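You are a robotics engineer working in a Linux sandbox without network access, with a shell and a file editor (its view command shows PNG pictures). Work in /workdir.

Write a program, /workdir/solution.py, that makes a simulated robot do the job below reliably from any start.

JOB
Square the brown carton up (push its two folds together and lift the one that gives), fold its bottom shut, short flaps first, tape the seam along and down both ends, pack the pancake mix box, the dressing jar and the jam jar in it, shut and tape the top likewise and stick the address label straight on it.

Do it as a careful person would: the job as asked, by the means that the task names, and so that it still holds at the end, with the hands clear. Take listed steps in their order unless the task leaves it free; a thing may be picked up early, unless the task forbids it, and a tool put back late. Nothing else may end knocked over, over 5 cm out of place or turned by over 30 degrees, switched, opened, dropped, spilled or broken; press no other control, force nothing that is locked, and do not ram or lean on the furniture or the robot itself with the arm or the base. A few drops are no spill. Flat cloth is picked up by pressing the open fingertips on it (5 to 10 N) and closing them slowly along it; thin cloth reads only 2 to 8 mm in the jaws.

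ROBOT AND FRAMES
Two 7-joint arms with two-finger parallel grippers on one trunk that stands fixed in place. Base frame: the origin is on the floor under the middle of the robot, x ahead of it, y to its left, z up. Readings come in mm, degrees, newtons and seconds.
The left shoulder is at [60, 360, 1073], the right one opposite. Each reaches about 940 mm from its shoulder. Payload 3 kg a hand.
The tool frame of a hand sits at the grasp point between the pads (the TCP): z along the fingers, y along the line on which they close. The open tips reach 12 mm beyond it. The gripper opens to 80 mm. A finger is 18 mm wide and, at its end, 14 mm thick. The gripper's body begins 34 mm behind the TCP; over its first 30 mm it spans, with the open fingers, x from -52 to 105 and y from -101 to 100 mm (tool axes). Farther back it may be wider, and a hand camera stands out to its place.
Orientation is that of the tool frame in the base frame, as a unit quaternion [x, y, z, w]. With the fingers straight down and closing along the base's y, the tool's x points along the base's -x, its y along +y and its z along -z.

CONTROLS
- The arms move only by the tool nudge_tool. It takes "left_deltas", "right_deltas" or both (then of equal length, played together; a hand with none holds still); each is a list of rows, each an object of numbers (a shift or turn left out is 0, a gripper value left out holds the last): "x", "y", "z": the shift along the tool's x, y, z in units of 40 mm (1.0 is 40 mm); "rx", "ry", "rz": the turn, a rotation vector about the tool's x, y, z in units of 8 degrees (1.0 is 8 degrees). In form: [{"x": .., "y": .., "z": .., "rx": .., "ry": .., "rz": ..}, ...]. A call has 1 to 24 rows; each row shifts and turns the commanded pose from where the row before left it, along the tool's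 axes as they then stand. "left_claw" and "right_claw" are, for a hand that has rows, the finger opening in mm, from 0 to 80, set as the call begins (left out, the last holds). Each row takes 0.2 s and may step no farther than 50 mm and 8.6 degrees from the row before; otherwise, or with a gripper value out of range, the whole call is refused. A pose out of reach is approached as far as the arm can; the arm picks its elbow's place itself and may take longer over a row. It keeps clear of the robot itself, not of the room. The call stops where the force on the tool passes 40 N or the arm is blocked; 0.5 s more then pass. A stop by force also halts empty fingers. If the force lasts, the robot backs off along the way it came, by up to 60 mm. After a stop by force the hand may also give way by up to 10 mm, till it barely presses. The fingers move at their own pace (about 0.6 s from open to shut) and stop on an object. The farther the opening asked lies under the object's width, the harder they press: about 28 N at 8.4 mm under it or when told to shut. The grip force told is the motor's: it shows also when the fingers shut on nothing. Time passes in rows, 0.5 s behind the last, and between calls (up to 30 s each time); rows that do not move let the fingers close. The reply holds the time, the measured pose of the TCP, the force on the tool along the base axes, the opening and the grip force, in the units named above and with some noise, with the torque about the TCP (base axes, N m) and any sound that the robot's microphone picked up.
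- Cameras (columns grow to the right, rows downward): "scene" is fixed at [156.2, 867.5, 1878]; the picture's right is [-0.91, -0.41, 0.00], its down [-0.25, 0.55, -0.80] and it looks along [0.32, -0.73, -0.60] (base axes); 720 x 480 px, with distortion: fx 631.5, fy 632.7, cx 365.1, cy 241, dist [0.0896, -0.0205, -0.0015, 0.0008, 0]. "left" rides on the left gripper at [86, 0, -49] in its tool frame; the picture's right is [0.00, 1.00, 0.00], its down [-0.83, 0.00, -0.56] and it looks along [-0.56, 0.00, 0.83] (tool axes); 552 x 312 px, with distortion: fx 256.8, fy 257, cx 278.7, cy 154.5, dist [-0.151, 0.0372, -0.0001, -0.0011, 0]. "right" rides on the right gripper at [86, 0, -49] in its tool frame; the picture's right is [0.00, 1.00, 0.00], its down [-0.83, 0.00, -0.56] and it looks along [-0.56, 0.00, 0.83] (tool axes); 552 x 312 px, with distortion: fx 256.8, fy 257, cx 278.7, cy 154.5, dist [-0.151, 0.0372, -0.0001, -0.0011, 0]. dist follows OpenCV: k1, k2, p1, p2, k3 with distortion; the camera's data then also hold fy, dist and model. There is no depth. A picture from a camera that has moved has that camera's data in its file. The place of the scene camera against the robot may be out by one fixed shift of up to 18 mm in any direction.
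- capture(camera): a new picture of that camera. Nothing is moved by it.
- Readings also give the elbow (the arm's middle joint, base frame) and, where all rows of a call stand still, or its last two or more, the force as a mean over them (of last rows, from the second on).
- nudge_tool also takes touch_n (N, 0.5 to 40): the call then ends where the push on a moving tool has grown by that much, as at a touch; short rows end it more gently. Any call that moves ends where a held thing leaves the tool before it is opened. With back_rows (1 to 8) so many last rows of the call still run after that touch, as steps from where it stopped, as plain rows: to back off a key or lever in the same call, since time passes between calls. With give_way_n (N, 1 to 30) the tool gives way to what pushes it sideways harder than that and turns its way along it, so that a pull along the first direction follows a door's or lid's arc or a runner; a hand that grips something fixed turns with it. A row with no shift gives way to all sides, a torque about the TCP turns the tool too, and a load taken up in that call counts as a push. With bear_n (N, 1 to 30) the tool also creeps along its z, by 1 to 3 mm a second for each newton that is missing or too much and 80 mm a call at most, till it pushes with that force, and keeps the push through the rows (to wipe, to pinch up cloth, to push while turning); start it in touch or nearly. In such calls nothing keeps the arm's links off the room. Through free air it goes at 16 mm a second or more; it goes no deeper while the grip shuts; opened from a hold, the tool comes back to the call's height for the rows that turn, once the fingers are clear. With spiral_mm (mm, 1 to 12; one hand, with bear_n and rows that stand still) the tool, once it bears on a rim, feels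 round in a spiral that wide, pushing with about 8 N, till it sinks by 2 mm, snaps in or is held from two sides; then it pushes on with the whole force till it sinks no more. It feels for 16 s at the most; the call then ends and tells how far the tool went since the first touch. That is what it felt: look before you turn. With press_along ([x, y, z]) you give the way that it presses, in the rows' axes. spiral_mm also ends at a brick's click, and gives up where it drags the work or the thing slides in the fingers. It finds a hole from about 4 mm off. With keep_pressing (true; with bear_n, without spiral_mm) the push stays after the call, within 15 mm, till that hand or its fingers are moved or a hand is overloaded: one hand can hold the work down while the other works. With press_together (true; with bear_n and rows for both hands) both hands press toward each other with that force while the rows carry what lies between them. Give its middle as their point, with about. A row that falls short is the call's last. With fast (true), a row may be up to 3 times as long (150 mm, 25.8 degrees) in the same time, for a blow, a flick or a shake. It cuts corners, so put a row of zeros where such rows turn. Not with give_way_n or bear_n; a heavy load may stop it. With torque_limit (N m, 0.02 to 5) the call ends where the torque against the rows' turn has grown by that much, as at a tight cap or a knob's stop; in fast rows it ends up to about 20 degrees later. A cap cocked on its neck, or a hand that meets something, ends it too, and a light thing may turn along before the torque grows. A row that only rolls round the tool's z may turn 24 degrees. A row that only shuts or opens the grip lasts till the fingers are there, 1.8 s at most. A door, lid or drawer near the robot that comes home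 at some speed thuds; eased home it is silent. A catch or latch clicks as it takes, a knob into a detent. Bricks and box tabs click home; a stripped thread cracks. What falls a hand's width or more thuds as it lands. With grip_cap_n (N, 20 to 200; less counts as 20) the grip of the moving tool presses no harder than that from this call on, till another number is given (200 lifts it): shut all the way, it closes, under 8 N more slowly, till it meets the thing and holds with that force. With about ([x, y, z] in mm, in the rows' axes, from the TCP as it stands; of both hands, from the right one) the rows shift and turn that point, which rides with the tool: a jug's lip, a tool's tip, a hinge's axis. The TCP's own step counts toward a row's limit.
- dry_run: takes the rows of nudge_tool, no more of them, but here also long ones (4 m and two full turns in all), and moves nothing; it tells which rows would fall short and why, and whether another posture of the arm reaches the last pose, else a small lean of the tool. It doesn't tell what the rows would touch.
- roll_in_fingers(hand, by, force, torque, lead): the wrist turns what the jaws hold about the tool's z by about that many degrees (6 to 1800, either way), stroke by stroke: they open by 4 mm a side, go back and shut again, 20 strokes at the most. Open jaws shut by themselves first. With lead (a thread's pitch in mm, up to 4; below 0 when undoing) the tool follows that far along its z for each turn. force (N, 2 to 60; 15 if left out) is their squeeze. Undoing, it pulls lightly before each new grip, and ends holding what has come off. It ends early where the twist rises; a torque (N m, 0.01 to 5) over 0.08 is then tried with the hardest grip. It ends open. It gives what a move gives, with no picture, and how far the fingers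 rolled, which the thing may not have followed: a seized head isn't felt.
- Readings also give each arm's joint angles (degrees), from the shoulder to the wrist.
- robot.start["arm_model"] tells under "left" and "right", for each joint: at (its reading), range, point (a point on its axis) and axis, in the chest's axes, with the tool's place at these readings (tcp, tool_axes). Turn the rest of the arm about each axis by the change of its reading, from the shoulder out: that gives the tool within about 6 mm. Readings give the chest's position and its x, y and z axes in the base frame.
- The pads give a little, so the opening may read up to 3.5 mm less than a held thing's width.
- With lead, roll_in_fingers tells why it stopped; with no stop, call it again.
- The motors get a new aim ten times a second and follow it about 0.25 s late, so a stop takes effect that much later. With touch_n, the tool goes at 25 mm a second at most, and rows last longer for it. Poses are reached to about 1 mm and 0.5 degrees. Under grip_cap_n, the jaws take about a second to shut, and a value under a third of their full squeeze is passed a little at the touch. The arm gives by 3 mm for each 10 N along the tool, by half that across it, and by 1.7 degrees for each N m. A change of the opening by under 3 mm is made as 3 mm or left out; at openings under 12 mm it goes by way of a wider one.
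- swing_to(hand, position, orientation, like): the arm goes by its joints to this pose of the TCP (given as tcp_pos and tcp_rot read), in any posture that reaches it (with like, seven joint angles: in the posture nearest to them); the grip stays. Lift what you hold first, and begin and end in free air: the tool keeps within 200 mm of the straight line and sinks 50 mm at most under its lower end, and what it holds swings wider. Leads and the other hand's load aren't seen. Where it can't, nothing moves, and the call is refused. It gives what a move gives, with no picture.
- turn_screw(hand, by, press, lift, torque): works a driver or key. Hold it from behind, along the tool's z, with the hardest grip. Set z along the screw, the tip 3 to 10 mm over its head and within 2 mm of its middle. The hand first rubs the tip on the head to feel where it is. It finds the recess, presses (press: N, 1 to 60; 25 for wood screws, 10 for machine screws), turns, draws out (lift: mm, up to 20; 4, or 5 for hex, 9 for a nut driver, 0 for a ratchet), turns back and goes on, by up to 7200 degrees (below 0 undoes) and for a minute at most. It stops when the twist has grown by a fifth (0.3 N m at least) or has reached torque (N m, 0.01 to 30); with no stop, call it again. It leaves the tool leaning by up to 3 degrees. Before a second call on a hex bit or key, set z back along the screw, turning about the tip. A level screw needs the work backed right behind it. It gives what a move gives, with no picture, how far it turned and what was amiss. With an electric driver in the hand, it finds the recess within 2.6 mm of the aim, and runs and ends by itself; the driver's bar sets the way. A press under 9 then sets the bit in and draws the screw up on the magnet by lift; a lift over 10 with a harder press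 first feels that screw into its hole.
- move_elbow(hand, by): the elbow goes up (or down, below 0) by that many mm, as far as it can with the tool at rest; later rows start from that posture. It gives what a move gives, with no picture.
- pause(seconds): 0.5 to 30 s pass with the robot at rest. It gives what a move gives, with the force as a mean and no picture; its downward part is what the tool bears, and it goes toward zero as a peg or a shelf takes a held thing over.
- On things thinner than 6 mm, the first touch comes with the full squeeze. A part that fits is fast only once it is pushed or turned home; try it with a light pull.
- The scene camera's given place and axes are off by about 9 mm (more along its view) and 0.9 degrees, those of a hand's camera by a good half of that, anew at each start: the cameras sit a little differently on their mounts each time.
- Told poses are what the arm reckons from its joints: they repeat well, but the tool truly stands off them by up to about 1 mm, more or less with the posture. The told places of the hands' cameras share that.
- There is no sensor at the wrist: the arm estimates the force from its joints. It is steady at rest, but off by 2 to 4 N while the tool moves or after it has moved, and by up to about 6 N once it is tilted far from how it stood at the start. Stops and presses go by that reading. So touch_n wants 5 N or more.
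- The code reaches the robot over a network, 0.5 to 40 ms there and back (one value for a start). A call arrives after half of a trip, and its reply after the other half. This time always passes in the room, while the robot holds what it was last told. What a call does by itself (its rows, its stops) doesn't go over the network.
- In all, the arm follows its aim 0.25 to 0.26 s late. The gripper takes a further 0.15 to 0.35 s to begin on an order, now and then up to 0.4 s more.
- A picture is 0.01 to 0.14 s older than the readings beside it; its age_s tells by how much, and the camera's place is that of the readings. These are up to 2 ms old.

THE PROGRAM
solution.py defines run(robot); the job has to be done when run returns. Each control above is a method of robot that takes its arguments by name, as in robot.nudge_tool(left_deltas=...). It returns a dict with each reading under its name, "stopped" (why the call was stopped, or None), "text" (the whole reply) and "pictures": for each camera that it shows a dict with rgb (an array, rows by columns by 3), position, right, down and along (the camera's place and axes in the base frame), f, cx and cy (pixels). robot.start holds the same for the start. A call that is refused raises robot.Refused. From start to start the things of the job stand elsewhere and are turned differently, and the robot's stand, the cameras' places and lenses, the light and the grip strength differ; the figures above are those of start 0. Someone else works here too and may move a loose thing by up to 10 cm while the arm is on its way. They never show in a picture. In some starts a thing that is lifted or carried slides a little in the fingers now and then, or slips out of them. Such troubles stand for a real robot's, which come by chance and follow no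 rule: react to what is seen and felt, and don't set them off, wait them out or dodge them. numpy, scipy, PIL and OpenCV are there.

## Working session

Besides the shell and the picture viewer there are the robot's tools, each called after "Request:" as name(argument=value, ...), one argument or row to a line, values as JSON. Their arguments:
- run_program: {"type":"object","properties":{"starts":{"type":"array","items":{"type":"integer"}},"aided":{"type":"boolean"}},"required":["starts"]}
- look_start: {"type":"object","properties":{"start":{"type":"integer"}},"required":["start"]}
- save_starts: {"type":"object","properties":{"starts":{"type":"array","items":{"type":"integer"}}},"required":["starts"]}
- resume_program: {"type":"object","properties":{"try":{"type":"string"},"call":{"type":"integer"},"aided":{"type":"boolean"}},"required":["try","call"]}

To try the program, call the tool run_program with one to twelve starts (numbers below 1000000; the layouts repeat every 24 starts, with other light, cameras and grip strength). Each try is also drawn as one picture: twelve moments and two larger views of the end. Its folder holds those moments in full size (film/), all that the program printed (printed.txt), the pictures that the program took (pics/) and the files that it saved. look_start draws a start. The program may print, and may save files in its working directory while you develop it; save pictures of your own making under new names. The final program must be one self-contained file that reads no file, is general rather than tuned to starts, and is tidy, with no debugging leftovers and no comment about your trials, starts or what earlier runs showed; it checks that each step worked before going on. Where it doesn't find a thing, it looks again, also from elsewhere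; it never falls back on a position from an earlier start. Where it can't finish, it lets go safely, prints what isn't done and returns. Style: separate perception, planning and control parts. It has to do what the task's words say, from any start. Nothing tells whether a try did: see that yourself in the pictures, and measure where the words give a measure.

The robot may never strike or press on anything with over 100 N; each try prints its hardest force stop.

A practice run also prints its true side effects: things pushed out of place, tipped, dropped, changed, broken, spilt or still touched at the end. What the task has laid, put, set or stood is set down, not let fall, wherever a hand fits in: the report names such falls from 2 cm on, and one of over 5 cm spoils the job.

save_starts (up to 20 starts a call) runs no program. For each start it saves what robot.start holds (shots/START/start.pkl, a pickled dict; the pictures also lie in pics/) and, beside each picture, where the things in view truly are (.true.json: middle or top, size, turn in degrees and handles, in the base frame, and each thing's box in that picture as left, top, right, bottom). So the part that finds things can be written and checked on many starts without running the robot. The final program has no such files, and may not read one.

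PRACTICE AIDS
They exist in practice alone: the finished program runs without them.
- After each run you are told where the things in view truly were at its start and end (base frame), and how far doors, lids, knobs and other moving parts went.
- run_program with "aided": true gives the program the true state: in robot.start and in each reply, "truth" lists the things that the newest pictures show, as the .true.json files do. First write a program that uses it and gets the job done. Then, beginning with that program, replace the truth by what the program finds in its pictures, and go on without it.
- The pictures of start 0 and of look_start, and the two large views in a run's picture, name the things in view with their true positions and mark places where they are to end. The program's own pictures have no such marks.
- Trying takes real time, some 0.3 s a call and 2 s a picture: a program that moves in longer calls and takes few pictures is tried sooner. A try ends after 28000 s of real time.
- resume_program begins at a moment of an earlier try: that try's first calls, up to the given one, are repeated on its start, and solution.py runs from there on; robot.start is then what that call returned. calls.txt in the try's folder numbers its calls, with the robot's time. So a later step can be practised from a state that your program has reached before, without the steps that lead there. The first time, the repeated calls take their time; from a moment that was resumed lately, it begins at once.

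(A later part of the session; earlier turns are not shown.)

View /workdir/runs/094_start101/film.png

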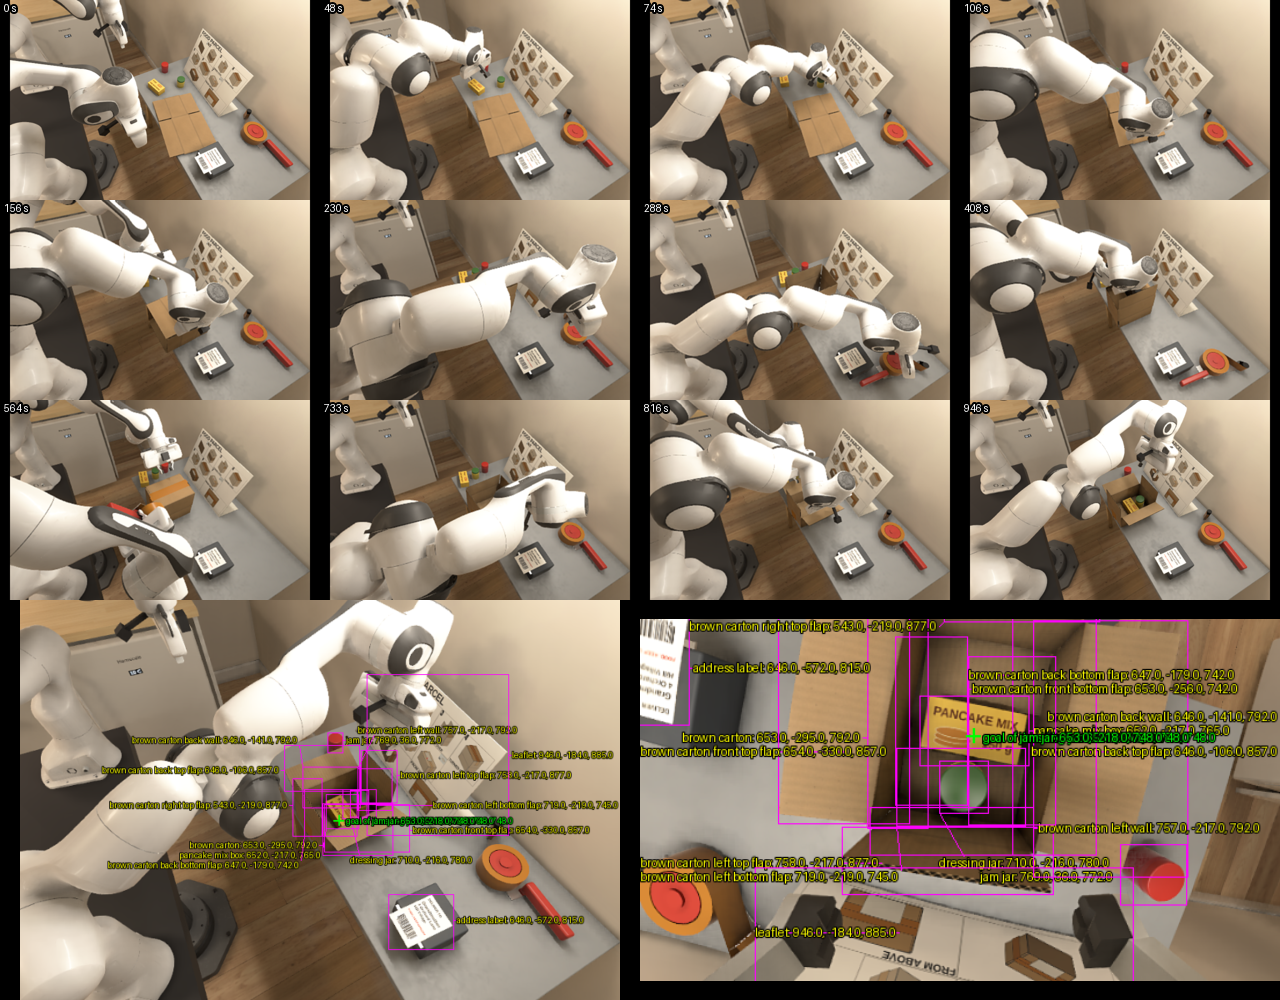

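View /workdir/runs/094_start114/film.png

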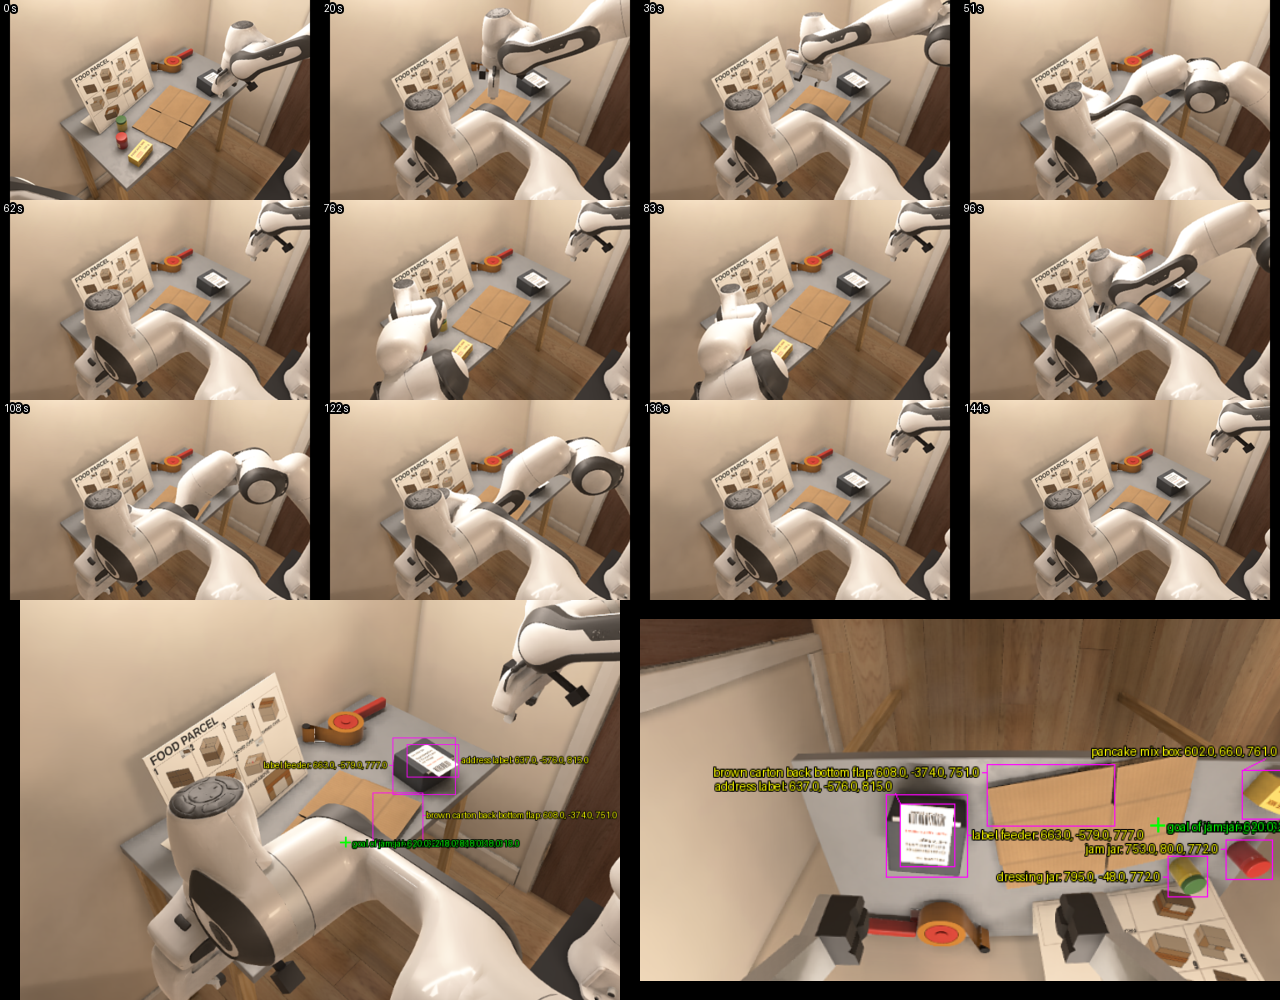

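```bash
cd /workdir; sed -n 335,400p runs/094_start101/calls.txt | awk '{printf "%s %s %s; ", $1,$2,$4}'; echo; awk '{printf "%s %s %s; ", $1,$2,$4}' runs/094_start114/calls.txt; echo; cat dev/fake.py; sed -n 128,215p src/50_body.py; grep -n "OTHER_VIEWS" -A3 src/40_plans.py
```

```text
335 729.1 nudge_tool; 336 729.1 dry_run; 337 733.3 nudge_tool; 338 733.4 dry_run; 339 737.5 nudge_tool; 340 737.5 capture; 341 749.8 nudge_tool; 342 752.7 swing_to; 343 754.4 nudge_tool; 344 754.4 capture; 345 756.3 nudge_tool; 346 759.8 swing_to; 347 760.8 nudge_tool; 348 762.1 nudge_tool; 349 762.1 dry_run; 350 765.6 nudge_tool; 351 765.6 capture; 352 766.9 nudge_tool; 353 768.9 nudge_tool; 354 770.2 nudge_tool; 355 771.3 nudge_tool; 356 773.6 nudge_tool; 357 774.4 nudge_tool; 358 777.3 nudge_tool; 359 778.5 nudge_tool; 360 779.8 nudge_tool; 361 779.9 dry_run; 362 783.2 nudge_tool; 363 783.3 dry_run; 364 786.0 nudge_tool; 365 786.0 capture; 366 794.3 nudge_tool; 367 794.4 dry_run; 368 797.7 nudge_tool; 369 798.9 nudge_tool; 370 798.9 dry_run; 371 802.4 nudge_tool; 372 807.8 nudge_tool; 373 813.1 nudge_tool; 374 816.4 nudge_tool; 375 817.3 nudge_tool; 376 817.4 dry_run; 377 820.7 nudge_tool; 378 821.8 nudge_tool; 379 821.9 dry_run; 380 825.2 nudge_tool; 381 825.2 capture; 382 830.4 dry_run; 383 832.0 nudge_tool; 384 832.0 capture; 385 838.4 dry_run; 386 841.2 nudge_tool; 387 841.2 capture; 388 843.6 nudge_tool; 389 846.9 dry_run; 390 852.2 nudge_tool; 391 854.7 nudge_tool; 392 854.8 capture; 393 856.2 nudge_tool; 394 858.2 nudge_tool; 395 859.3 nudge_tool; 396 860.4 nudge_tool; 397 865.7 nudge_tool; 398 871.1 nudge_tool; 399 876.4 nudge_tool; 400 877.3 nudge_tool; 
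1 0.1 dry_run; 2 2.8 nudge_tool; 3 2.8 dry_run; 4 4.9 nudge_tool; 5 4.9 capture; 6 5.0 dry_run; 7 7.1 nudge_tool; 8 7.1 capture; 9 7.1 dry_run; 10 9.2 nudge_tool; 11 9.2 capture; 12 20.2 dry_run; 13 25.1 nudge_tool; 14 25.1 capture; 15 25.2 dry_run; 16 28.5 nudge_tool; 17 28.5 capture; 18 30.4 dry_run; 19 35.8 nudge_tool; 20 36.7 nudge_tool; 21 36.7 capture; 22 40.4 dry_run; 23 44.5 nudge_tool; 24 44.5 capture; 25 46.1 nudge_tool; 26 46.2 dry_run; 27 47.7 nudge_tool; 28 47.7 capture; 29 49.0 nudge_tool; 30 50.9 nudge_tool; 31 52.0 nudge_tool; 32 53.0 pause; 33 56.1 nudge_tool; 34 56.1 dry_run; 35 60.2 nudge_tool; 36 62.0 nudge_tool; 37 62.1 dry_run; 38 66.0 nudge_tool; 39 66.0 capture; 40 66.3 dry_run; 41 70.2 nudge_tool; 42 71.4 nudge_tool; 43 71.5 dry_run; 44 74.9 nudge_tool; 45 75.0 capture; 46 76.2 nudge_tool; 47 78.1 nudge_tool; 48 79.4 nudge_tool; 49 80.5 nudge_tool; 50 82.9 nudge_tool; 51 83.6 nudge_tool; 52 86.5 nudge_tool; 53 87.4 nudge_tool; 54 88.7 nudge_tool; 55 89.0 dry_run; 56 92.3 nudge_tool; 57 92.3 dry_run; 58 95.8 nudge_tool; 59 95.8 capture; 60 97.7 nudge_tool; 61 97.7 dry_run; 62 100.4 nudge_tool; 63 100.5 capture; 64 101.9 nudge_tool; 65 103.8 nudge_tool; 66 104.9 nudge_tool; 67 106.0 nudge_tool; 68 108.3 nudge_tool; 69 109.0 nudge_tool; 70 112.0 nudge_tool; 71 113.1 nudge_tool; 72 114.4 nudge_tool; 73 121.9 pause; 74 125.0 nudge_tool; 75 125.1 dry_run; 76 129.0 nudge_tool; 77 136.1 pause; 78 144.4 pause; 
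"""kinematic stand-in: python3 dev/fake.py layout [steps]"""
import os, sys, glob, pickle, json, time, traceback
exec(compile(''.join(open(f).read() for f in sorted(glob.glob('/workdir/src/*.py'))), '/workdir/tmp/all.py', 'exec'))
open('/workdir/tmp/all.py', 'w').write(''.join(open(f).read() for f in sorted(glob.glob('/workdir/src/*.py'))))
np.set_printoptions(precision=0, suppress=True, linewidth=200)
class Fake:
    class Refused(Exception): pass
    def __init__(s, layout):
        s.start = d = pickle.load(open(f'/workdir/shots/{layout}/start.pkl', 'rb'))
        chest = Pose(d['chest position'], np.array(d['chest axes'], float).T)
        s.arms = {h: Arm(d['arm_model'][h], chest) for h in HANDS}
        s.q = {h: np.array([d[h + '_joint angles']], float) for h in HANDS}; s.w = {h: 80. for h in HANDS}
        s.cmd = {h: s.pose(h) for h in HANDS}; s.t = 0; s.calls = 0; s.reset(); s.start.update(s.reply())
    def reset(s): s.margin = {h: (99, 0) for h in HANDS}; s.gap = 999; s.room = {h: (999, '') for h in HANDS}; s.swings = 0
    def pose(s, h): p, R, *_ = s.arms[h].chain(s.q[h]); return Pose(p[0], R[0])
    def reply(s):
        r = dict(stopped=None, text='heard: snap rip rip rip rip', clock=s.t); s.calls += 1
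        for h in HANDS:
            P = s.pose(h); v = to_rotvec(P.R); a = np.linalg.norm(v) + 1e-12
            r.update({h + '_tcp_pos': P.p, h + '_tcp_rot': [*(v / a * math.sin(a / 2)), math.cos(a / 2)], h + '_contact_force': [0, 0, 0], h + '_width': s.w[h], h + '_joint angles': s.q[h][0]})
        return r
    def watch(s):
        B = {h: s.arms[h].balls(s.q[h], s.job.mover.loads[h]) for h in HANDS}
        (a, ra), (b, rb) = B['left'], B['right']
        D = np.linalg.norm(a[0][:, None] - b[0][None], axis=2) - ra[:, None] - rb[None]
        if D.min() < s.gap: s.gap = D.min(); s.where = [f.lineno for f in traceback.extract_stack() if f.filename.endswith('all.py')][:2], [int(i) for i in np.unravel_index(D.argmin(), D.shape)]
        for h in HANDS:
            m = np.minimum(s.q[h] - s.arms[h].limits[:, 0], s.arms[h].limits[:, 1] - s.q[h])[0]; s.margin[h] = min(s.margin[h], (round(m.min()), int(m.argmin()) + 1))
            n = 6 + len(HAND_BALLS)
            for name, P in s.job.room.places.items():
                s.room[h] = min(s.room[h], (round(float(clearance(B[h][0][0][:n], [x.placed(P) for x in SHAPES[name]], B[h][1][:n]))), name[:5]))
    def nudge_tool(s, **k):
        hs = [h for h in HANDS if h + '_deltas' in k]
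        for h in hs: s.w[h] = k.get(h + '_claw', s.w[h]); s.w[h] += 9 * (s.w[h] == KNOB_WIDTH - 9)
        for i in range(len(k[hs[0] + '_deltas'])):
            for h in hs:
                r = k[h + '_deltas'][i]; g = lambda n: r.get(n, 0)
                s.cmd[h] = s.cmd[h] @ Pose(vec(g('x'), g('y'), g('z')) * 40, from_rotvec(np.radians(vec(g('rx'), g('ry'), g('rz')) * 8)))
                for _ in range(3): s.q[h] = np.clip(s.arms[h].nearer(s.q[h], s.cmd[h])[0], s.arms[h].limits[:, 0] - [0, 0, 0, 6, 0, 0, 0], s.arms[h].limits[:, 1])
            s.t += 0.2
            if i % 2 == 0 or i == len(k[hs[0] + '_deltas']) - 1: s.watch()
        s.t += 0.6; return s.reply()
    def swing_to(s, hand, position, orientation, like):
        *ax, w = orientation; n = np.linalg.norm(ax) + 1e-12
        s.cmd[hand] = Pose(position, from_rotvec(np.array(ax) / n * 2 * math.atan2(n, w))); s.q[hand] = np.array([like]); s.t += 4; s.swings += 1; return s.reply()
    def dry_run(s, **k): return dict(text='')
    def pause(s, seconds): s.t += seconds; return s.reply()
    def capture(s, camera): return dict(s.reply(), pictures={camera: {}})
def truth(layout):
    T = {}
    for f in glob.glob(f'/workdir/shots/{layout}/pics/*true.json') + glob.glob(f'/workdir/runs/005_start{layout}/truth.json') + glob.glob(f'/workdir/dev/truth{layout}.json'):
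        d = json.load(open(f))
        for t in d if isinstance(d, list) else d['things']: T[t['name']] = t
    for f in sorted(glob.glob(f'/workdir/runs/0[78]*_start{layout}/look00[12].pkl')):
        for k, t in pickle.load(open(f, 'rb'))['truth'].items():
            if k == 'red tape gun': T.setdefault(k, t)
    return T
class FakeEyes:
    def __init__(s, room, layout): s.room, s.layout = room, layout
    def survey(s, views):
        S = pickle.load(open('/workdir/dev/surveys.pkl', 'rb')).get(s.layout); rs = np.random.RandomState(int(os.environ.get('SEED', 0))); j = lambda: rs.normal(0, 1, 3) * (1.5, 1.5, 0.4) * ('SEED' in os.environ)
        if S:
            s.room.places.update({n: shifted(Pose(*P), j()) for n, P in S['places'].items()}); c = S['carton']; s.room.carton = Carton(shifted(Pose(*c['pose']), j()), skew=c['skew']); return True
        T = truth(s.layout); P = s.room.places
        P.update({TABLE: Pose((792, -331, 740)), LEAFLET: Pose((971, -120, 740)), GUN: Pose.upright((917, -606, 740), 90)})
        L = T['address label']; P[FEEDER] = Pose.upright(vec(*L['centre'][:2], 740) + heading(L['yaw'] + 90) * 26, L['yaw'] + 90)
        for n, k in [(GUN, 'red tape gun'), (LEAFLET, LEAFLET)] + [(g, g) for g in GOODS]:
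            if k in T: P[n] = Pose.upright((*T[k]['centre'][:2], 740), 0 if 'jar' in n else T[k]['yaw'] + 90 * (n == LEAFLET))
        t = T['brown carton inside']; s.room.carton = Carton.lying(Pose.upright(vec(*t['top'][:2], 740) + heading(t['yaw'] + 90) * 45, t['yaw'] + 90), 2)
        return True
    def calibrate(s, views): s.n = len(views)
    def locate(s, name, view): return True
    def inspect(s, views, *a): return True
    def gun_seat(s, p): return np.zeros(2)
    def seek_label(s, p): return s.room.carton.lid()
def expect(condition, complaint):
    if not condition and any(w in complaint for w in ('reach', 'no way')): raise Trouble(complaint)
def lab(*a): pass
snap = st = chk = lab
def note(k, t): k == 'trouble' and print('  trouble', t)
def why(job, hand, path, handled=(), extra=NO_LOAD, q=None):
    arm = job.mover.arms[hand]; q = arm.postures(path[0]) if q is None else q
    if not len(q): print('   no posture at', path[0].p); return
    trail, margin = arm.follow(q, path)
    for i in np.argsort(-margin)[:3]:
        tr = trail[:, i]; m = np.minimum(tr - arm.limits[:, 0], arm.limits[:, 1] - tr); k, j = np.unravel_index(m.argmin(), m.shape)
        mid, rad = arm.balls(tr, extra); out = []
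        things = {n: [x.placed(P) for x in SHAPES[n]] for n, P in job.room.places.items()}; things[CARTON] = job.room.carton.solids()
        for n, S in things.items():
            if n in handled: continue
            d = np.min([(x.distance(mid) - rad)[:, :len(rad) - len(extra) * x.support] for x in S if not x.support or len(S) == 1] or [np.full((1, 1), 999)], axis=0) if n != TABLE else (S[0].distance(mid) - rad)[:, :len(rad) - len(extra)]
            a, b = np.unravel_index(d.argmin(), d.shape)
            if d.min() < 15: out.append('%s %.0f step %d ball %d' % (n, d.min(), a, b))
        print('   q', q[i], 'arm %.0f' % arm.room(tr[:, None], [], extra, job.mover.other_arm(hand))[0], 'margin %.0f j%d at %d/%d' % (margin[i], j + 1, k, len(tr)), out)
_reach = Mover.reach
def reach(self, hand, path, handled=(), claw=None, step=45, beside=None, later=()):
    try: return _reach(self, hand, path, handled, claw, step, beside, later)
    except Trouble:
        job = self.body.robot.job; ex = np.vstack([self.loads[hand], finger_balls(self.body.opening(hand))])
        if len(path) > 1 or '-v' in sys.argv:
            print('  no way', hand, self.body.aim[hand].p, '->', path[0].p, 'other gap', len(self.arms[hand].postures(path[0])) and self.arms[hand].room(self.arms[hand].postures(path[0])[None], [], ex, self.other_arm(hand)).max(initial=-999)); why(job, hand, list(path), handled, ex); why(job, hand, list(path)[:1] * 2, (), ex)
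            if '-v' in sys.argv:
                R = Routes(self.arms[hand], self.body.joints(hand), self.body.aim[hand], self.room.solids(), ex, self.other_arm(hand)); print('  from', R.q)
                for hgt in (1040,):
                    lifted, hover = (pose.at_height(max(hgt, pose.p[2])) for pose in (R.start, path[0]))
                    for cr in R.direct(lifted, hover): why(job, hand, [R.start] + cr + list(path), (), ex, R.q)
        raise
Mover.reach = reach
def make(layout):
    robot = Fake(layout); job = robot.job = Job(robot); job.eyes = FakeEyes(job.room, layout); job.planner.job = job; return robot, job
STEPS = 'survey square_up stand_up close return_gun turn_over open_out pack gather close return_gun label'.split()
_carry = Job.carry
def carry(job, name, plan):
    _carry(job, name, plan); job.body.robot.moves.append(name[0] + ('' if job.room.places[name].p[2] < 742 else '*'))
Job.carry = carry
_drag = Planner.gun_dragging
def drag(s, way):
    t = time.time(); path, pinched = _drag(s, way); lean = math.degrees(math.acos(-path[2].z[2]))
    s.job.body.robot.moves.append('G%s%d/%d(%.0f,%.0f,l%.0f,%.0fs)' % ('' if pinched else 'F', len(path) - 3, len(way), way[0].distance_to(way[-1]), wrap(way[-1].yaw - way[0].yaw), lean, time.time() - t)); return path, pinched
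Planner.gun_dragging = drag
_take = Job.take
def take(job, hand, name, grasp, width, claw):
    _take(job, hand, name, grasp, width, claw); job.body.robot.w[hand] = width
Job.take = take
def save(job, layout, k):
    r = job.body.robot; pk = lambda P: (P.p, P.R); c = job.room.carton
    pickle.dump((r.q, r.w, {h: pk(r.cmd[h]) for h in HANDS}, {n: pk(P) for n, P in job.room.places.items()}, c and (pk(c.pose), c.upper, c.lower, c.skew, c.taped), job.gun_home and pk(job.gun_home), job.holding), open(f'/workdir/tmp/st/{layout}_{k}.pkl', 'wb'))
def load(layout, k):
    r, job = make(layout); r.q, r.w, cmd, places, c, home, job.holding = pickle.load(open(f'/workdir/tmp/st/{layout}_{k}.pkl', 'rb'))
    r.cmd = {h: Pose(*cmd[h]) for h in HANDS}; job.body.aim = dict(r.cmd); job.body.reading.update(r.reply()); job.gun_home = home and Pose(*home); r.moves = []
    job.room.places.update({n: Pose(*P) for n, P in places.items()}); job.room.carton = c and Carton(Pose(*c[0]), *c[1:]); return r, job
def from_look(run, n, q=None, key='after'):
    d = pickle.load(open(glob.glob(f'/workdir/runs/{run}/look{n:03d}.pkl')[0], 'rb')); r, job = make(int(run.split('start')[1]) % 24); s = d[key]; c = s['carton']; r.moves = []
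    job.room.places.update({n: Pose(*P) for n, P in s['places'].items()}); job.room.carton = Carton(Pose(*c['pose']), c['upper'], c['lower'], c['skew'])
    job.gun_home = d['home'] and Pose(*d['home']); job.holding = d['holding']
    if 'q' in d: r.q, r.w = dict(d['q']), dict(d['w'])
    else:
        for h, P in (('left', PARKS['left']), ('right', Pose(*d['tool']))):
            Q = r.arms[h].postures(P); r.q[h] = Q[[np.abs(Q[:, [2, 4]]).sum(axis=1).argmin()]]
    r.q.update({h: np.array([v], float) for h, v in (q or {}).items()}); sync(r, job); return r, job
def sync(r, job): r.cmd = {h: r.pose(h) for h in HANDS}; job.body.aim = dict(r.cmd); job.body.reading.update(r.reply())
if __name__ == '__main__':
    quiet = '-q' in sys.argv
    for arg in [a for a in sys.argv[1:] if a[0] != '-']:
        layout, first, last = ([int(a) for a in arg.split(':')] + [0, 99])[:3] if ':' not in arg else ([int(a) for a in arg.split(':')] * 1 + [int(arg.split(':')[1])])[:3]
        robot, job = load(layout, first) if first else make(layout)
        for k, name in list(enumerate(STEPS))[first:last + 1]:
            save(job, layout, k); layout_ = layout
            robot.reset(); t = time.time(); robot.moves = getattr(robot, 'moves', [])
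            try: getattr(job, name)()
            except Trouble as e:
                print('%d:%d' % (layout, k), name, 'TROUBLE', e, [(f.name, f.lineno) for f in traceback.extract_tb(e.__traceback__)[1:]]); break
            bad = min(m[0] for m in robot.margin.values()) < 10 or robot.gap < -2 or min(r[0] for r in robot.room.values()) < -1
            if bad or not quiet: print('%d:%d' % (layout, k), '%-9s t%4.0f n%3d cpu%3.0f swings %d gap %3.0f' % (name, robot.t, robot.calls, time.time() - t, robot.swings, robot.gap), *robot.margin.values(), *robot.room.values(), robot.where if robot.gap < 5 else '')
        print(layout, 'end', round(robot.t), robot.calls, *robot.moves)
        self.loads = {hand: NO_LOAD for hand in HANDS}

    def other_arm(self, hand, spare=0):
        """The other arm's balls; the robot keeps a little farther off the thick links."""
        middles, radii = self.arms[OTHER[hand]].balls(self.body.joints(OTHER[hand]), self.carried(OTHER[hand]))
        return middles, radii + spare + 6 * (radii > 45)

    def reach(self, hand, path, handled=(), claw=None, step=45, beside=None, later=()):
        """Goes to path[0], if need be by way of the parking place.

        The rest of the path may touch the things in handled.  It has to pass the other arm, or the balls beside.
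        The poses in later come after it, once the other arm has moved."""
        if claw is not None and abs(claw - self.body.opening(hand)) > 3:
            self.body.grip(hand, claw)
        solids, beside = self.room.solids(*handled), beside or self.other_arm(hand, 0 if len(path) > 1 else 20)

        def rate(q):
            rating = self.arms[hand].rate(q, path, solids, self.carried(hand), beside) - (0 if len(path) > 1 else 8)
            return np.minimum(rating, self.arms[hand].rate(q, [*path, *later], solids, self.carried(hand))) if later else rating
        if not self.travel(hand, path[0], rate, step) or len(path) > 1 and rate(self.body.joints(hand))[0] < -3:
            feasible = rate(self.arms[hand].postures(path[0])).max(initial=0) > 0
            if not (feasible and self.park(hand, step) and self.travel(hand, path[0], rate, step)):
                self.room.barred += path[:1] * (len(path) > 1)
                raise NoWay('the %s hand finds no way there' % hand)

    def park(self, hand, step=45):
        """Takes a hand out of the way, with its arm in a plain posture."""
        def rate(q):
            return np.maximum(40 - np.abs(q[:, [2, 4]]).max(axis=1) / 2, 1)
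        for _ in range(6):
            if self.travel(hand, PARKS[hand], rate, step):
                return True
            freer = self.routes(hand).escape()
            if not freer:
                break
            self.body.go(hand, freer, step=10)
        return False

    def carried(self, hand):
        return np.vstack([self.loads[hand], finger_balls(self.body.opening(hand))])

    def routes(self, hand):
        return Routes(self.arms[hand], self.body.joints(hand), self.body.aim[hand], self.room.solids(), self.carried(hand), self.other_arm(hand))

    def travel(self, hand, goal, rate, step):
        """Takes the best route to a pose.  Returns whether there was one."""
        body, refused = self.body, []
        for before, posture, after in self.routes(hand).toward(goal, rate):
            if posture is not None:
                body.go(hand, *before, step=step)
                if body.swing(hand, after[0], posture):
                    break
                refused.append((before, posture, after))
            elif not body.falls_short(hand, after):
                break
        else:
            if not refused:
                return False
            before, posture, after = refused[0]
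            body.go(hand, *before, step=step)
            if not (self.swing_toward(hand, posture) and body.swing(hand, after[0], posture)):
                return False
        body.go(hand, *after, step=step, swivel=min(8, step / 3))
        body.settle(hand, 0 if len(self.loads[hand]) else 0.3)
        return True

    def swing_toward(self, hand, posture):
        """Does most of a swing that the robot will not do at once, in short stages.  Returns whether it would."""
        start = self.body.joints(hand)[0]
        stages = start + np.outer((0.2, 0.4, 0.6, 0.8), posture - start)
        return all(self.body.swing(hand, Pose(p, R), q) for q, p, R in zip(stages, *self.arms[hand].chain(stages)[:2]))

    def reach_both(self, paths, handled, claws):
        """Brings both hands to where their paths begin, in postures that leave room for each other."""
        paths = {hand: paths[hand][:1] + filled for hand, filled in zip(paths, subdivide(list(paths.values()), *STRIDE))}
        left, right = self.arms['left'], self.arms['right']
        postures = left.postures(paths['left'][0])
        ratings = left.rate(postures, paths['left'], self.room.solids(*handled))
        if ratings.max(initial=0) <= 0:
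            raise Trouble('the left hand cannot reach there')
        likely = postures[[np.argmax(ratings - np.abs(postures - self.body.joints('left')).max(axis=1) / 20)]]
        self.reach('right', paths['right'], handled, claws['right'], beside=left.sweep(likely, paths['left']))
        self.reach('left', paths['left'], handled, claws['left'], beside=right.sweep(self.body.joints('right'), paths['right']))


326:OTHER_VIEWS = ((0, 0, 0), (45, 10, 0), (-45, 10, 0), (-20, 5, 30), (20, 5, 0), (0, 15, 130), (-20, 25, 60), (-80, 0, 0), (80, 0, 0))
327-
328-
329-def viewpoint(target, azimuth, slant, distance):
```

```bash
cd /workdir; sed -n '/^class Arm/,$p' src/30_arms.py; sed -n 322,334p src/40_plans.py
```

```text
class Arm:
    """The kinematics of one arm, worked out for many postures at once."""

    def __init__(self, model, chest):
        self.zero = np.array(model['at'], float)
        self.limits = np.array(model['range'], float)
        self.limits[3, 0] = STRAIGHT_ELBOW
        self.points = chest.outer(model['point'])
        self.axes = np.array([unit(chest.R @ axis) for axis in model['axis']])
        self.tool = chest @ Pose(model['tcp'], np.array(model['tool_axes'], float).T)
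        self.cross = np.array([np.cross(np.eye(3), axis) for axis in self.axes])
        self.shoulder = self.points[0]

    def chain(self, q):
        """The tool's places and orientations, and the joints' points and axes."""
        angles = np.radians(q - self.zero)[:, :, None, None]
        spins = np.eye(3) + np.sin(angles) * self.cross + (1 - np.cos(angles)) * (self.cross @ self.cross)
        R, t = np.broadcast_to(np.eye(3), (len(q), 3, 3)), np.zeros((len(q), 3))
        points, directions = np.empty((len(q), 7, 3)), np.empty((len(q), 7, 3))
        for i in range(7):
            points[:, i], directions[:, i] = R @ self.points[i] + t, R @ self.axes[i]
            R = R @ spins[:, i]
            t = points[:, i] - R @ self.points[i]
        return R @ self.tool.p + t, R @ self.tool.R, points, directions

    def nearer(self, q, pose):
        """The least joint motion toward a pose, and how far off the tool was (mm)."""
        p, R, points, directions = self.chain(q)
        Q = pose.R @ R.transpose(0, 2, 1)
        spin = np.stack([Q[:, 2, 1] - Q[:, 1, 2], Q[:, 0, 2] - Q[:, 2, 0], Q[:, 1, 0] - Q[:, 0, 1]], 1) / 2
        size = np.linalg.norm(spin, axis=1) + 1e-12
        spin *= (np.arctan2(size, (np.trace(Q, axis1=1, axis2=2) - 1) / 2) / size)[:, None]
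        error = np.hstack([(pose.p - p) / 300, spin])
        J = np.concatenate([np.cross(directions, p[:, None] - points) / 300, directions], 2)
        step = np.degrees(J @ np.linalg.solve(J.transpose(0, 2, 1) @ J + 4e-4 * np.eye(6), error[:, :, None]))[:, :, 0]
        step *= np.minimum(1, 25 / (np.abs(step).max(axis=1, keepdims=True) + 1e-9))
        return q + step, 300 * np.linalg.norm(error, axis=1)

    def postures(self, pose, count=90):
        """Different postures that reach a pose."""
        q = np.random.RandomState(0).uniform(self.limits[:, 0] * 0.85, self.limits[:, 1] * 0.85, (count, 7))
        q[:, 1], q[:, 3] = np.abs(q[:, 1]) * 0.8, 100
        for _ in range(32):
            q, off = self.nearer(q, pose)
            q = np.clip(q, self.limits[:, 0] + 4, self.limits[:, 1] - 4)
        kept = []
        for posture in q[off < 1]:
            if all(np.abs(posture - other).max() > 8 for other in kept):
                kept.append(posture)
        return np.array(kept).reshape(-1, 7)

    def follow(self, q, path, first=0):
        """The postures along a path (steps, postures, joints) and each one's least margin to the limits, from a first step on."""
        trail, lost = [q], np.zeros(len(q), bool)
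        for pose in subdivide([path], *STRIDE)[0]:
            for _ in range(3):
                q, off = self.nearer(q, pose)
            lost |= (off > 3) | (np.abs(q - trail[-1]).max(axis=1) > 35)
            trail.append(q)
            if lost.all():
                break
        trail = np.array(trail)
        return trail, np.where(lost, -99, self.margin(trail[first:]).min(axis=0, initial=180))

    def margin(self, q):
        return np.minimum(q - self.limits[:, 0], self.limits[:, 1] - q).min(axis=-1)

    def balls(self, q, extra=NO_LOAD):
        """The middles and radii of balls that cover forearm, wrist, hand and what rides on the tool."""
        p, R, points, directions = self.chain(q)
        riding = np.vstack([HAND_BALLS, extra])
        elbow, wrist, across = points[:, 3], points[:, 5], directions[:, 5]
        links = [(wrist, 58), (wrist + 70 * across, 52), (wrist + (elbow - wrist) * 0.25 + 60 * across, 48),
                 ((elbow + wrist) / 2, 62), (wrist + (elbow - wrist) * 0.75, 66), (elbow, 80)]
        middles = np.concatenate([np.stack([middle for middle, _ in links], 1),
                                  p[:, None] + riding[:, :3] @ R.transpose(0, 2, 1)], 1)
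        return middles, np.concatenate([[radius for _, radius in links], riding[:, 3]])

    def sweep(self, q, path):
        """The arm's balls at each pose of a path that it follows from one posture."""
        trail = self.follow(q, path)[0][:, 0]
        return self.balls(trail[np.minimum(np.arange(len(path)), len(trail) - 1)])

    def room(self, trail, solids, extra=NO_LOAD, other=None):
        """For each posture's trail, the least distance to the solids and to the other arm's balls (still or in step)."""
        middles, radii = self.balls(trail.reshape(-1, 7), extra)
        own = len(radii) - len(extra)
        least = np.minimum(clearance(middles, [solid for solid in solids if not solid.support], radii),
                           clearance(middles[:, :own], [solid for solid in solids if solid.support], radii[:own]))
        least, middles = least.reshape(trail.shape[:2]), middles.reshape(*trail.shape[:2], -1, 3)
        for k, radius in enumerate(other[1] if other else ()):
            apart = np.linalg.norm(middles - other[0][:, None, None, k], axis=-1) - radii - radius
            least = np.minimum(least, apart.min(axis=-1))
        return least.min(axis=0)

    def rate(self, q, path, solids, extra=NO_LOAD, other=None):
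        """How well each posture follows a path; at 0 it meets a limit or an obstacle."""
        if not len(q):
            return np.zeros(0)
        trail, margin = self.follow(q, path)
        score = np.minimum(margin, ENOUGH_MARGIN)
        able = margin > 0
        if able.any():
            room = self.room(trail[:, able], solids, extra, other)
            score[able] = np.minimum(score[able], 3 + room) + np.minimum(room, ENOUGH_ROOM) / 10 + score[able] / 10
        return score

    def best_rating(self, path, solids=(), extra=NO_LOAD):
        return self.rate(self.postures(path[0]), path, solids, extra).max(initial=-99)


def tilt_and_twist(R):
    """An orientation as a tilt from straight down (rotation vector) and a twist about the fingers."""
    axis = np.cross(-Z, R[:, 2])
    size = np.linalg.norm(axis)
    tilt = axis / size * math.atan2(size, -R[2, 2]) if size > 1e-9 else np.zeros(3)
    return tilt, bearing((DOWN.T @ from_rotvec(-tilt) @ R)[:, 0])


def crossings(start, end):
    """Ways from one pose to another that keep the fingers as low as they can, twisting either way round."""
    (tilt0, twist0), (tilt1, twist1) = tilt_and_twist(start.R), tilt_and_twist(end.R)
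    short = wrap(twist1 - twist0)
    for twist in (short, short - math.copysign(360, short)):
        if abs(twist) < 320:
            count = max(3, math.ceil(abs(twist) / 30))
            yield [Pose(start.p + (end.p - start.p) * share,
                        from_rotvec(tilt0 + (tilt1 - tilt0) * share) @ DOWN @ turn(Z, twist0 + twist * share))
                   for share in np.linspace(0, 1, count + 1)]


class Routes:
    """Finds ways through free air for one arm, from where it stands."""

    HEIGHTS = (0, 960, 1040, 1120, 1200)
    GOOD = 18

    def __init__(self, arm, q, start, solids, extra, other):
        self.arm, self.q, self.start = arm, q, start
        self.solids, self.extra, self.other = solids, extra, other

    def toward(self, goal, rate):
        """Yields (poses before a swing, the swing's posture or None, poses after), the best first.

        rate tells how good the postures are in which the arm may arrive."""
        found, tried = [], set()
        for height in self.HEIGHTS:
            lifted, hover = (pose.at_height(max(height, pose.p[2])) for pose in (self.start, goal))
            if (lifted.p[2], hover.p[2]) in tried:
                continue
            tried.add((lifted.p[2], hover.p[2]))
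            for crossing in self.direct(lifted, hover):
                way = crossing + [goal]
                rating, q = self.travel(self.q, [self.start] + way)
                if rating[0] > 0:
                    rating = min(rating[0], rate(q)[0])
                    if rating >= self.GOOD:
                        yield [], None, way
                    else:
                        found.append((rating, ([], None, way)))
            if 1000 < height < 1200:
                found += self.swings(lifted, hover, goal, rate)
        found.sort(key=lambda entry: -entry[0])
        yield from (route for rating, route in found[:8] if rating > 0)

    def direct(self, lifted, hover):
        """Straight crossings, then ones that bend toward the robot, to the arm's own side or away from the robot."""
        outward = unit(level((lifted.p + hover.p) / 2 - self.arm.shoulder))
        aside = np.cross(Z, outward) * np.sign(self.arm.shoulder[1])
        for bend in (0 * Z, -110 * outward, 160 * aside, 70 * outward, 160 * aside - 110 * outward):
            for crossing in crossings(lifted, hover):
                shares = np.linspace(0, 1, len(crossing))
                yield [pose.moved(bend * sin(180 * share)) for pose, share in zip(crossing, shares)]

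    def travel(self, q, way):
        """Rates a way through free air.  Where it starts or ends near something, it may stay that near."""
        trail, margin = self.arm.follow(q, way, 1)
        if (margin <= 0).all():
            return margin, trail[-1]
        return np.minimum(np.minimum(margin + 8, 30), self.clearness(trail)), trail[-1]

    def clearness(self, trail):
        room, *ends = (self.arm.room(part, self.solids, self.extra, self.other) for part in (trail, trail[:1], trail[-1:]))
        return np.where(room >= np.maximum(np.minimum(*ends), -8) - 1, 30, room - 6)

    def escape(self):
        """The end of a short straight move that frees an arm from a tight spot; or None."""
        def room(trail):
            return self.arm.room(trail, self.solids, self.extra, self.other)[0]

        def freedom(trail):
            return min(room(trail[-1:]), 3 * self.arm.margin(trail[-1])[0], 60)
        now, goals = self.q[None], []
        for way in itertools.product((-1, 0, 1), (-1, 0, 1), (0, 1)):
            goal = self.start.moved(25 * vec(*way))
            trail, margin = self.arm.follow(self.q, between(self.start, goal, 4), 4)
            if margin[0] > 0 and room(trail) > min(room(now), 8) - 1 and freedom(trail) > freedom(now) + 4:
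                goals.append((freedom(trail), goal))
        return max(goals, key=lambda entry: entry[0])[1] if goals else None

    def swings(self, lifted, hover, goal, rate):
        """Rated swings to the pose above the goal or, if that is too far out, to one nearer the shoulder."""
        rating, q = self.travel(self.q, [self.start, lifted])
        inward, found = unit(level(self.arm.shoulder - hover.p)), []
        for above in (hover, hover.moved(110 * inward)) if rating[0] > 0 else ():
            postures = self.arm.postures(above)
            if len(postures) and all(rating <= 0 for rating, _ in found):
                ratings, arrived = self.travel(postures, [above, goal])
                trail = q + (postures - q) * np.linspace(0, 1, 25)[:, None, None]
                ratings = np.min([ratings, rate(arrived), self.clearness(trail) - 8], axis=0) - np.abs(postures - q).max(axis=1) / 60
                found += [(rating, ([lifted], posture, [above, goal])) for rating, posture in zip(ratings, postures)]
        return found



SURVEY_VIEWS = ((-60, -280, -25), (-20, -20, 5), (-80, 240, 40),              # the target on the table, and the azimuth
                (60, -330, 0), (60, 330, 55), (-120, 0, 25), (0, -200, 30), (0, 200, 15))
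CALIBRATING_VIEWS = ((170, 8, 340), (85, 24, 400), (0, 0, 280), (-80, 24, 340))              # azimuth, slant, distance
OTHER_VIEWS = ((0, 0, 0), (45, 10, 0), (-45, 10, 0), (-20, 5, 30), (20, 5, 0), (0, 15, 130), (-20, 25, 60), (-80, 0, 0), (80, 0, 0))


def viewpoint(target, azimuth, slant, distance):
    """The hand's pose whose camera looks at a target along azimuth, slanting so far from straight down."""
    sight = heading(azimuth) * sin(slant) - Z * cos(slant)
    return Pose.touching(target - sight * distance, leaning(-heading(azimuth), CAMERA_SLANT - slant), CAMERA.p)
```

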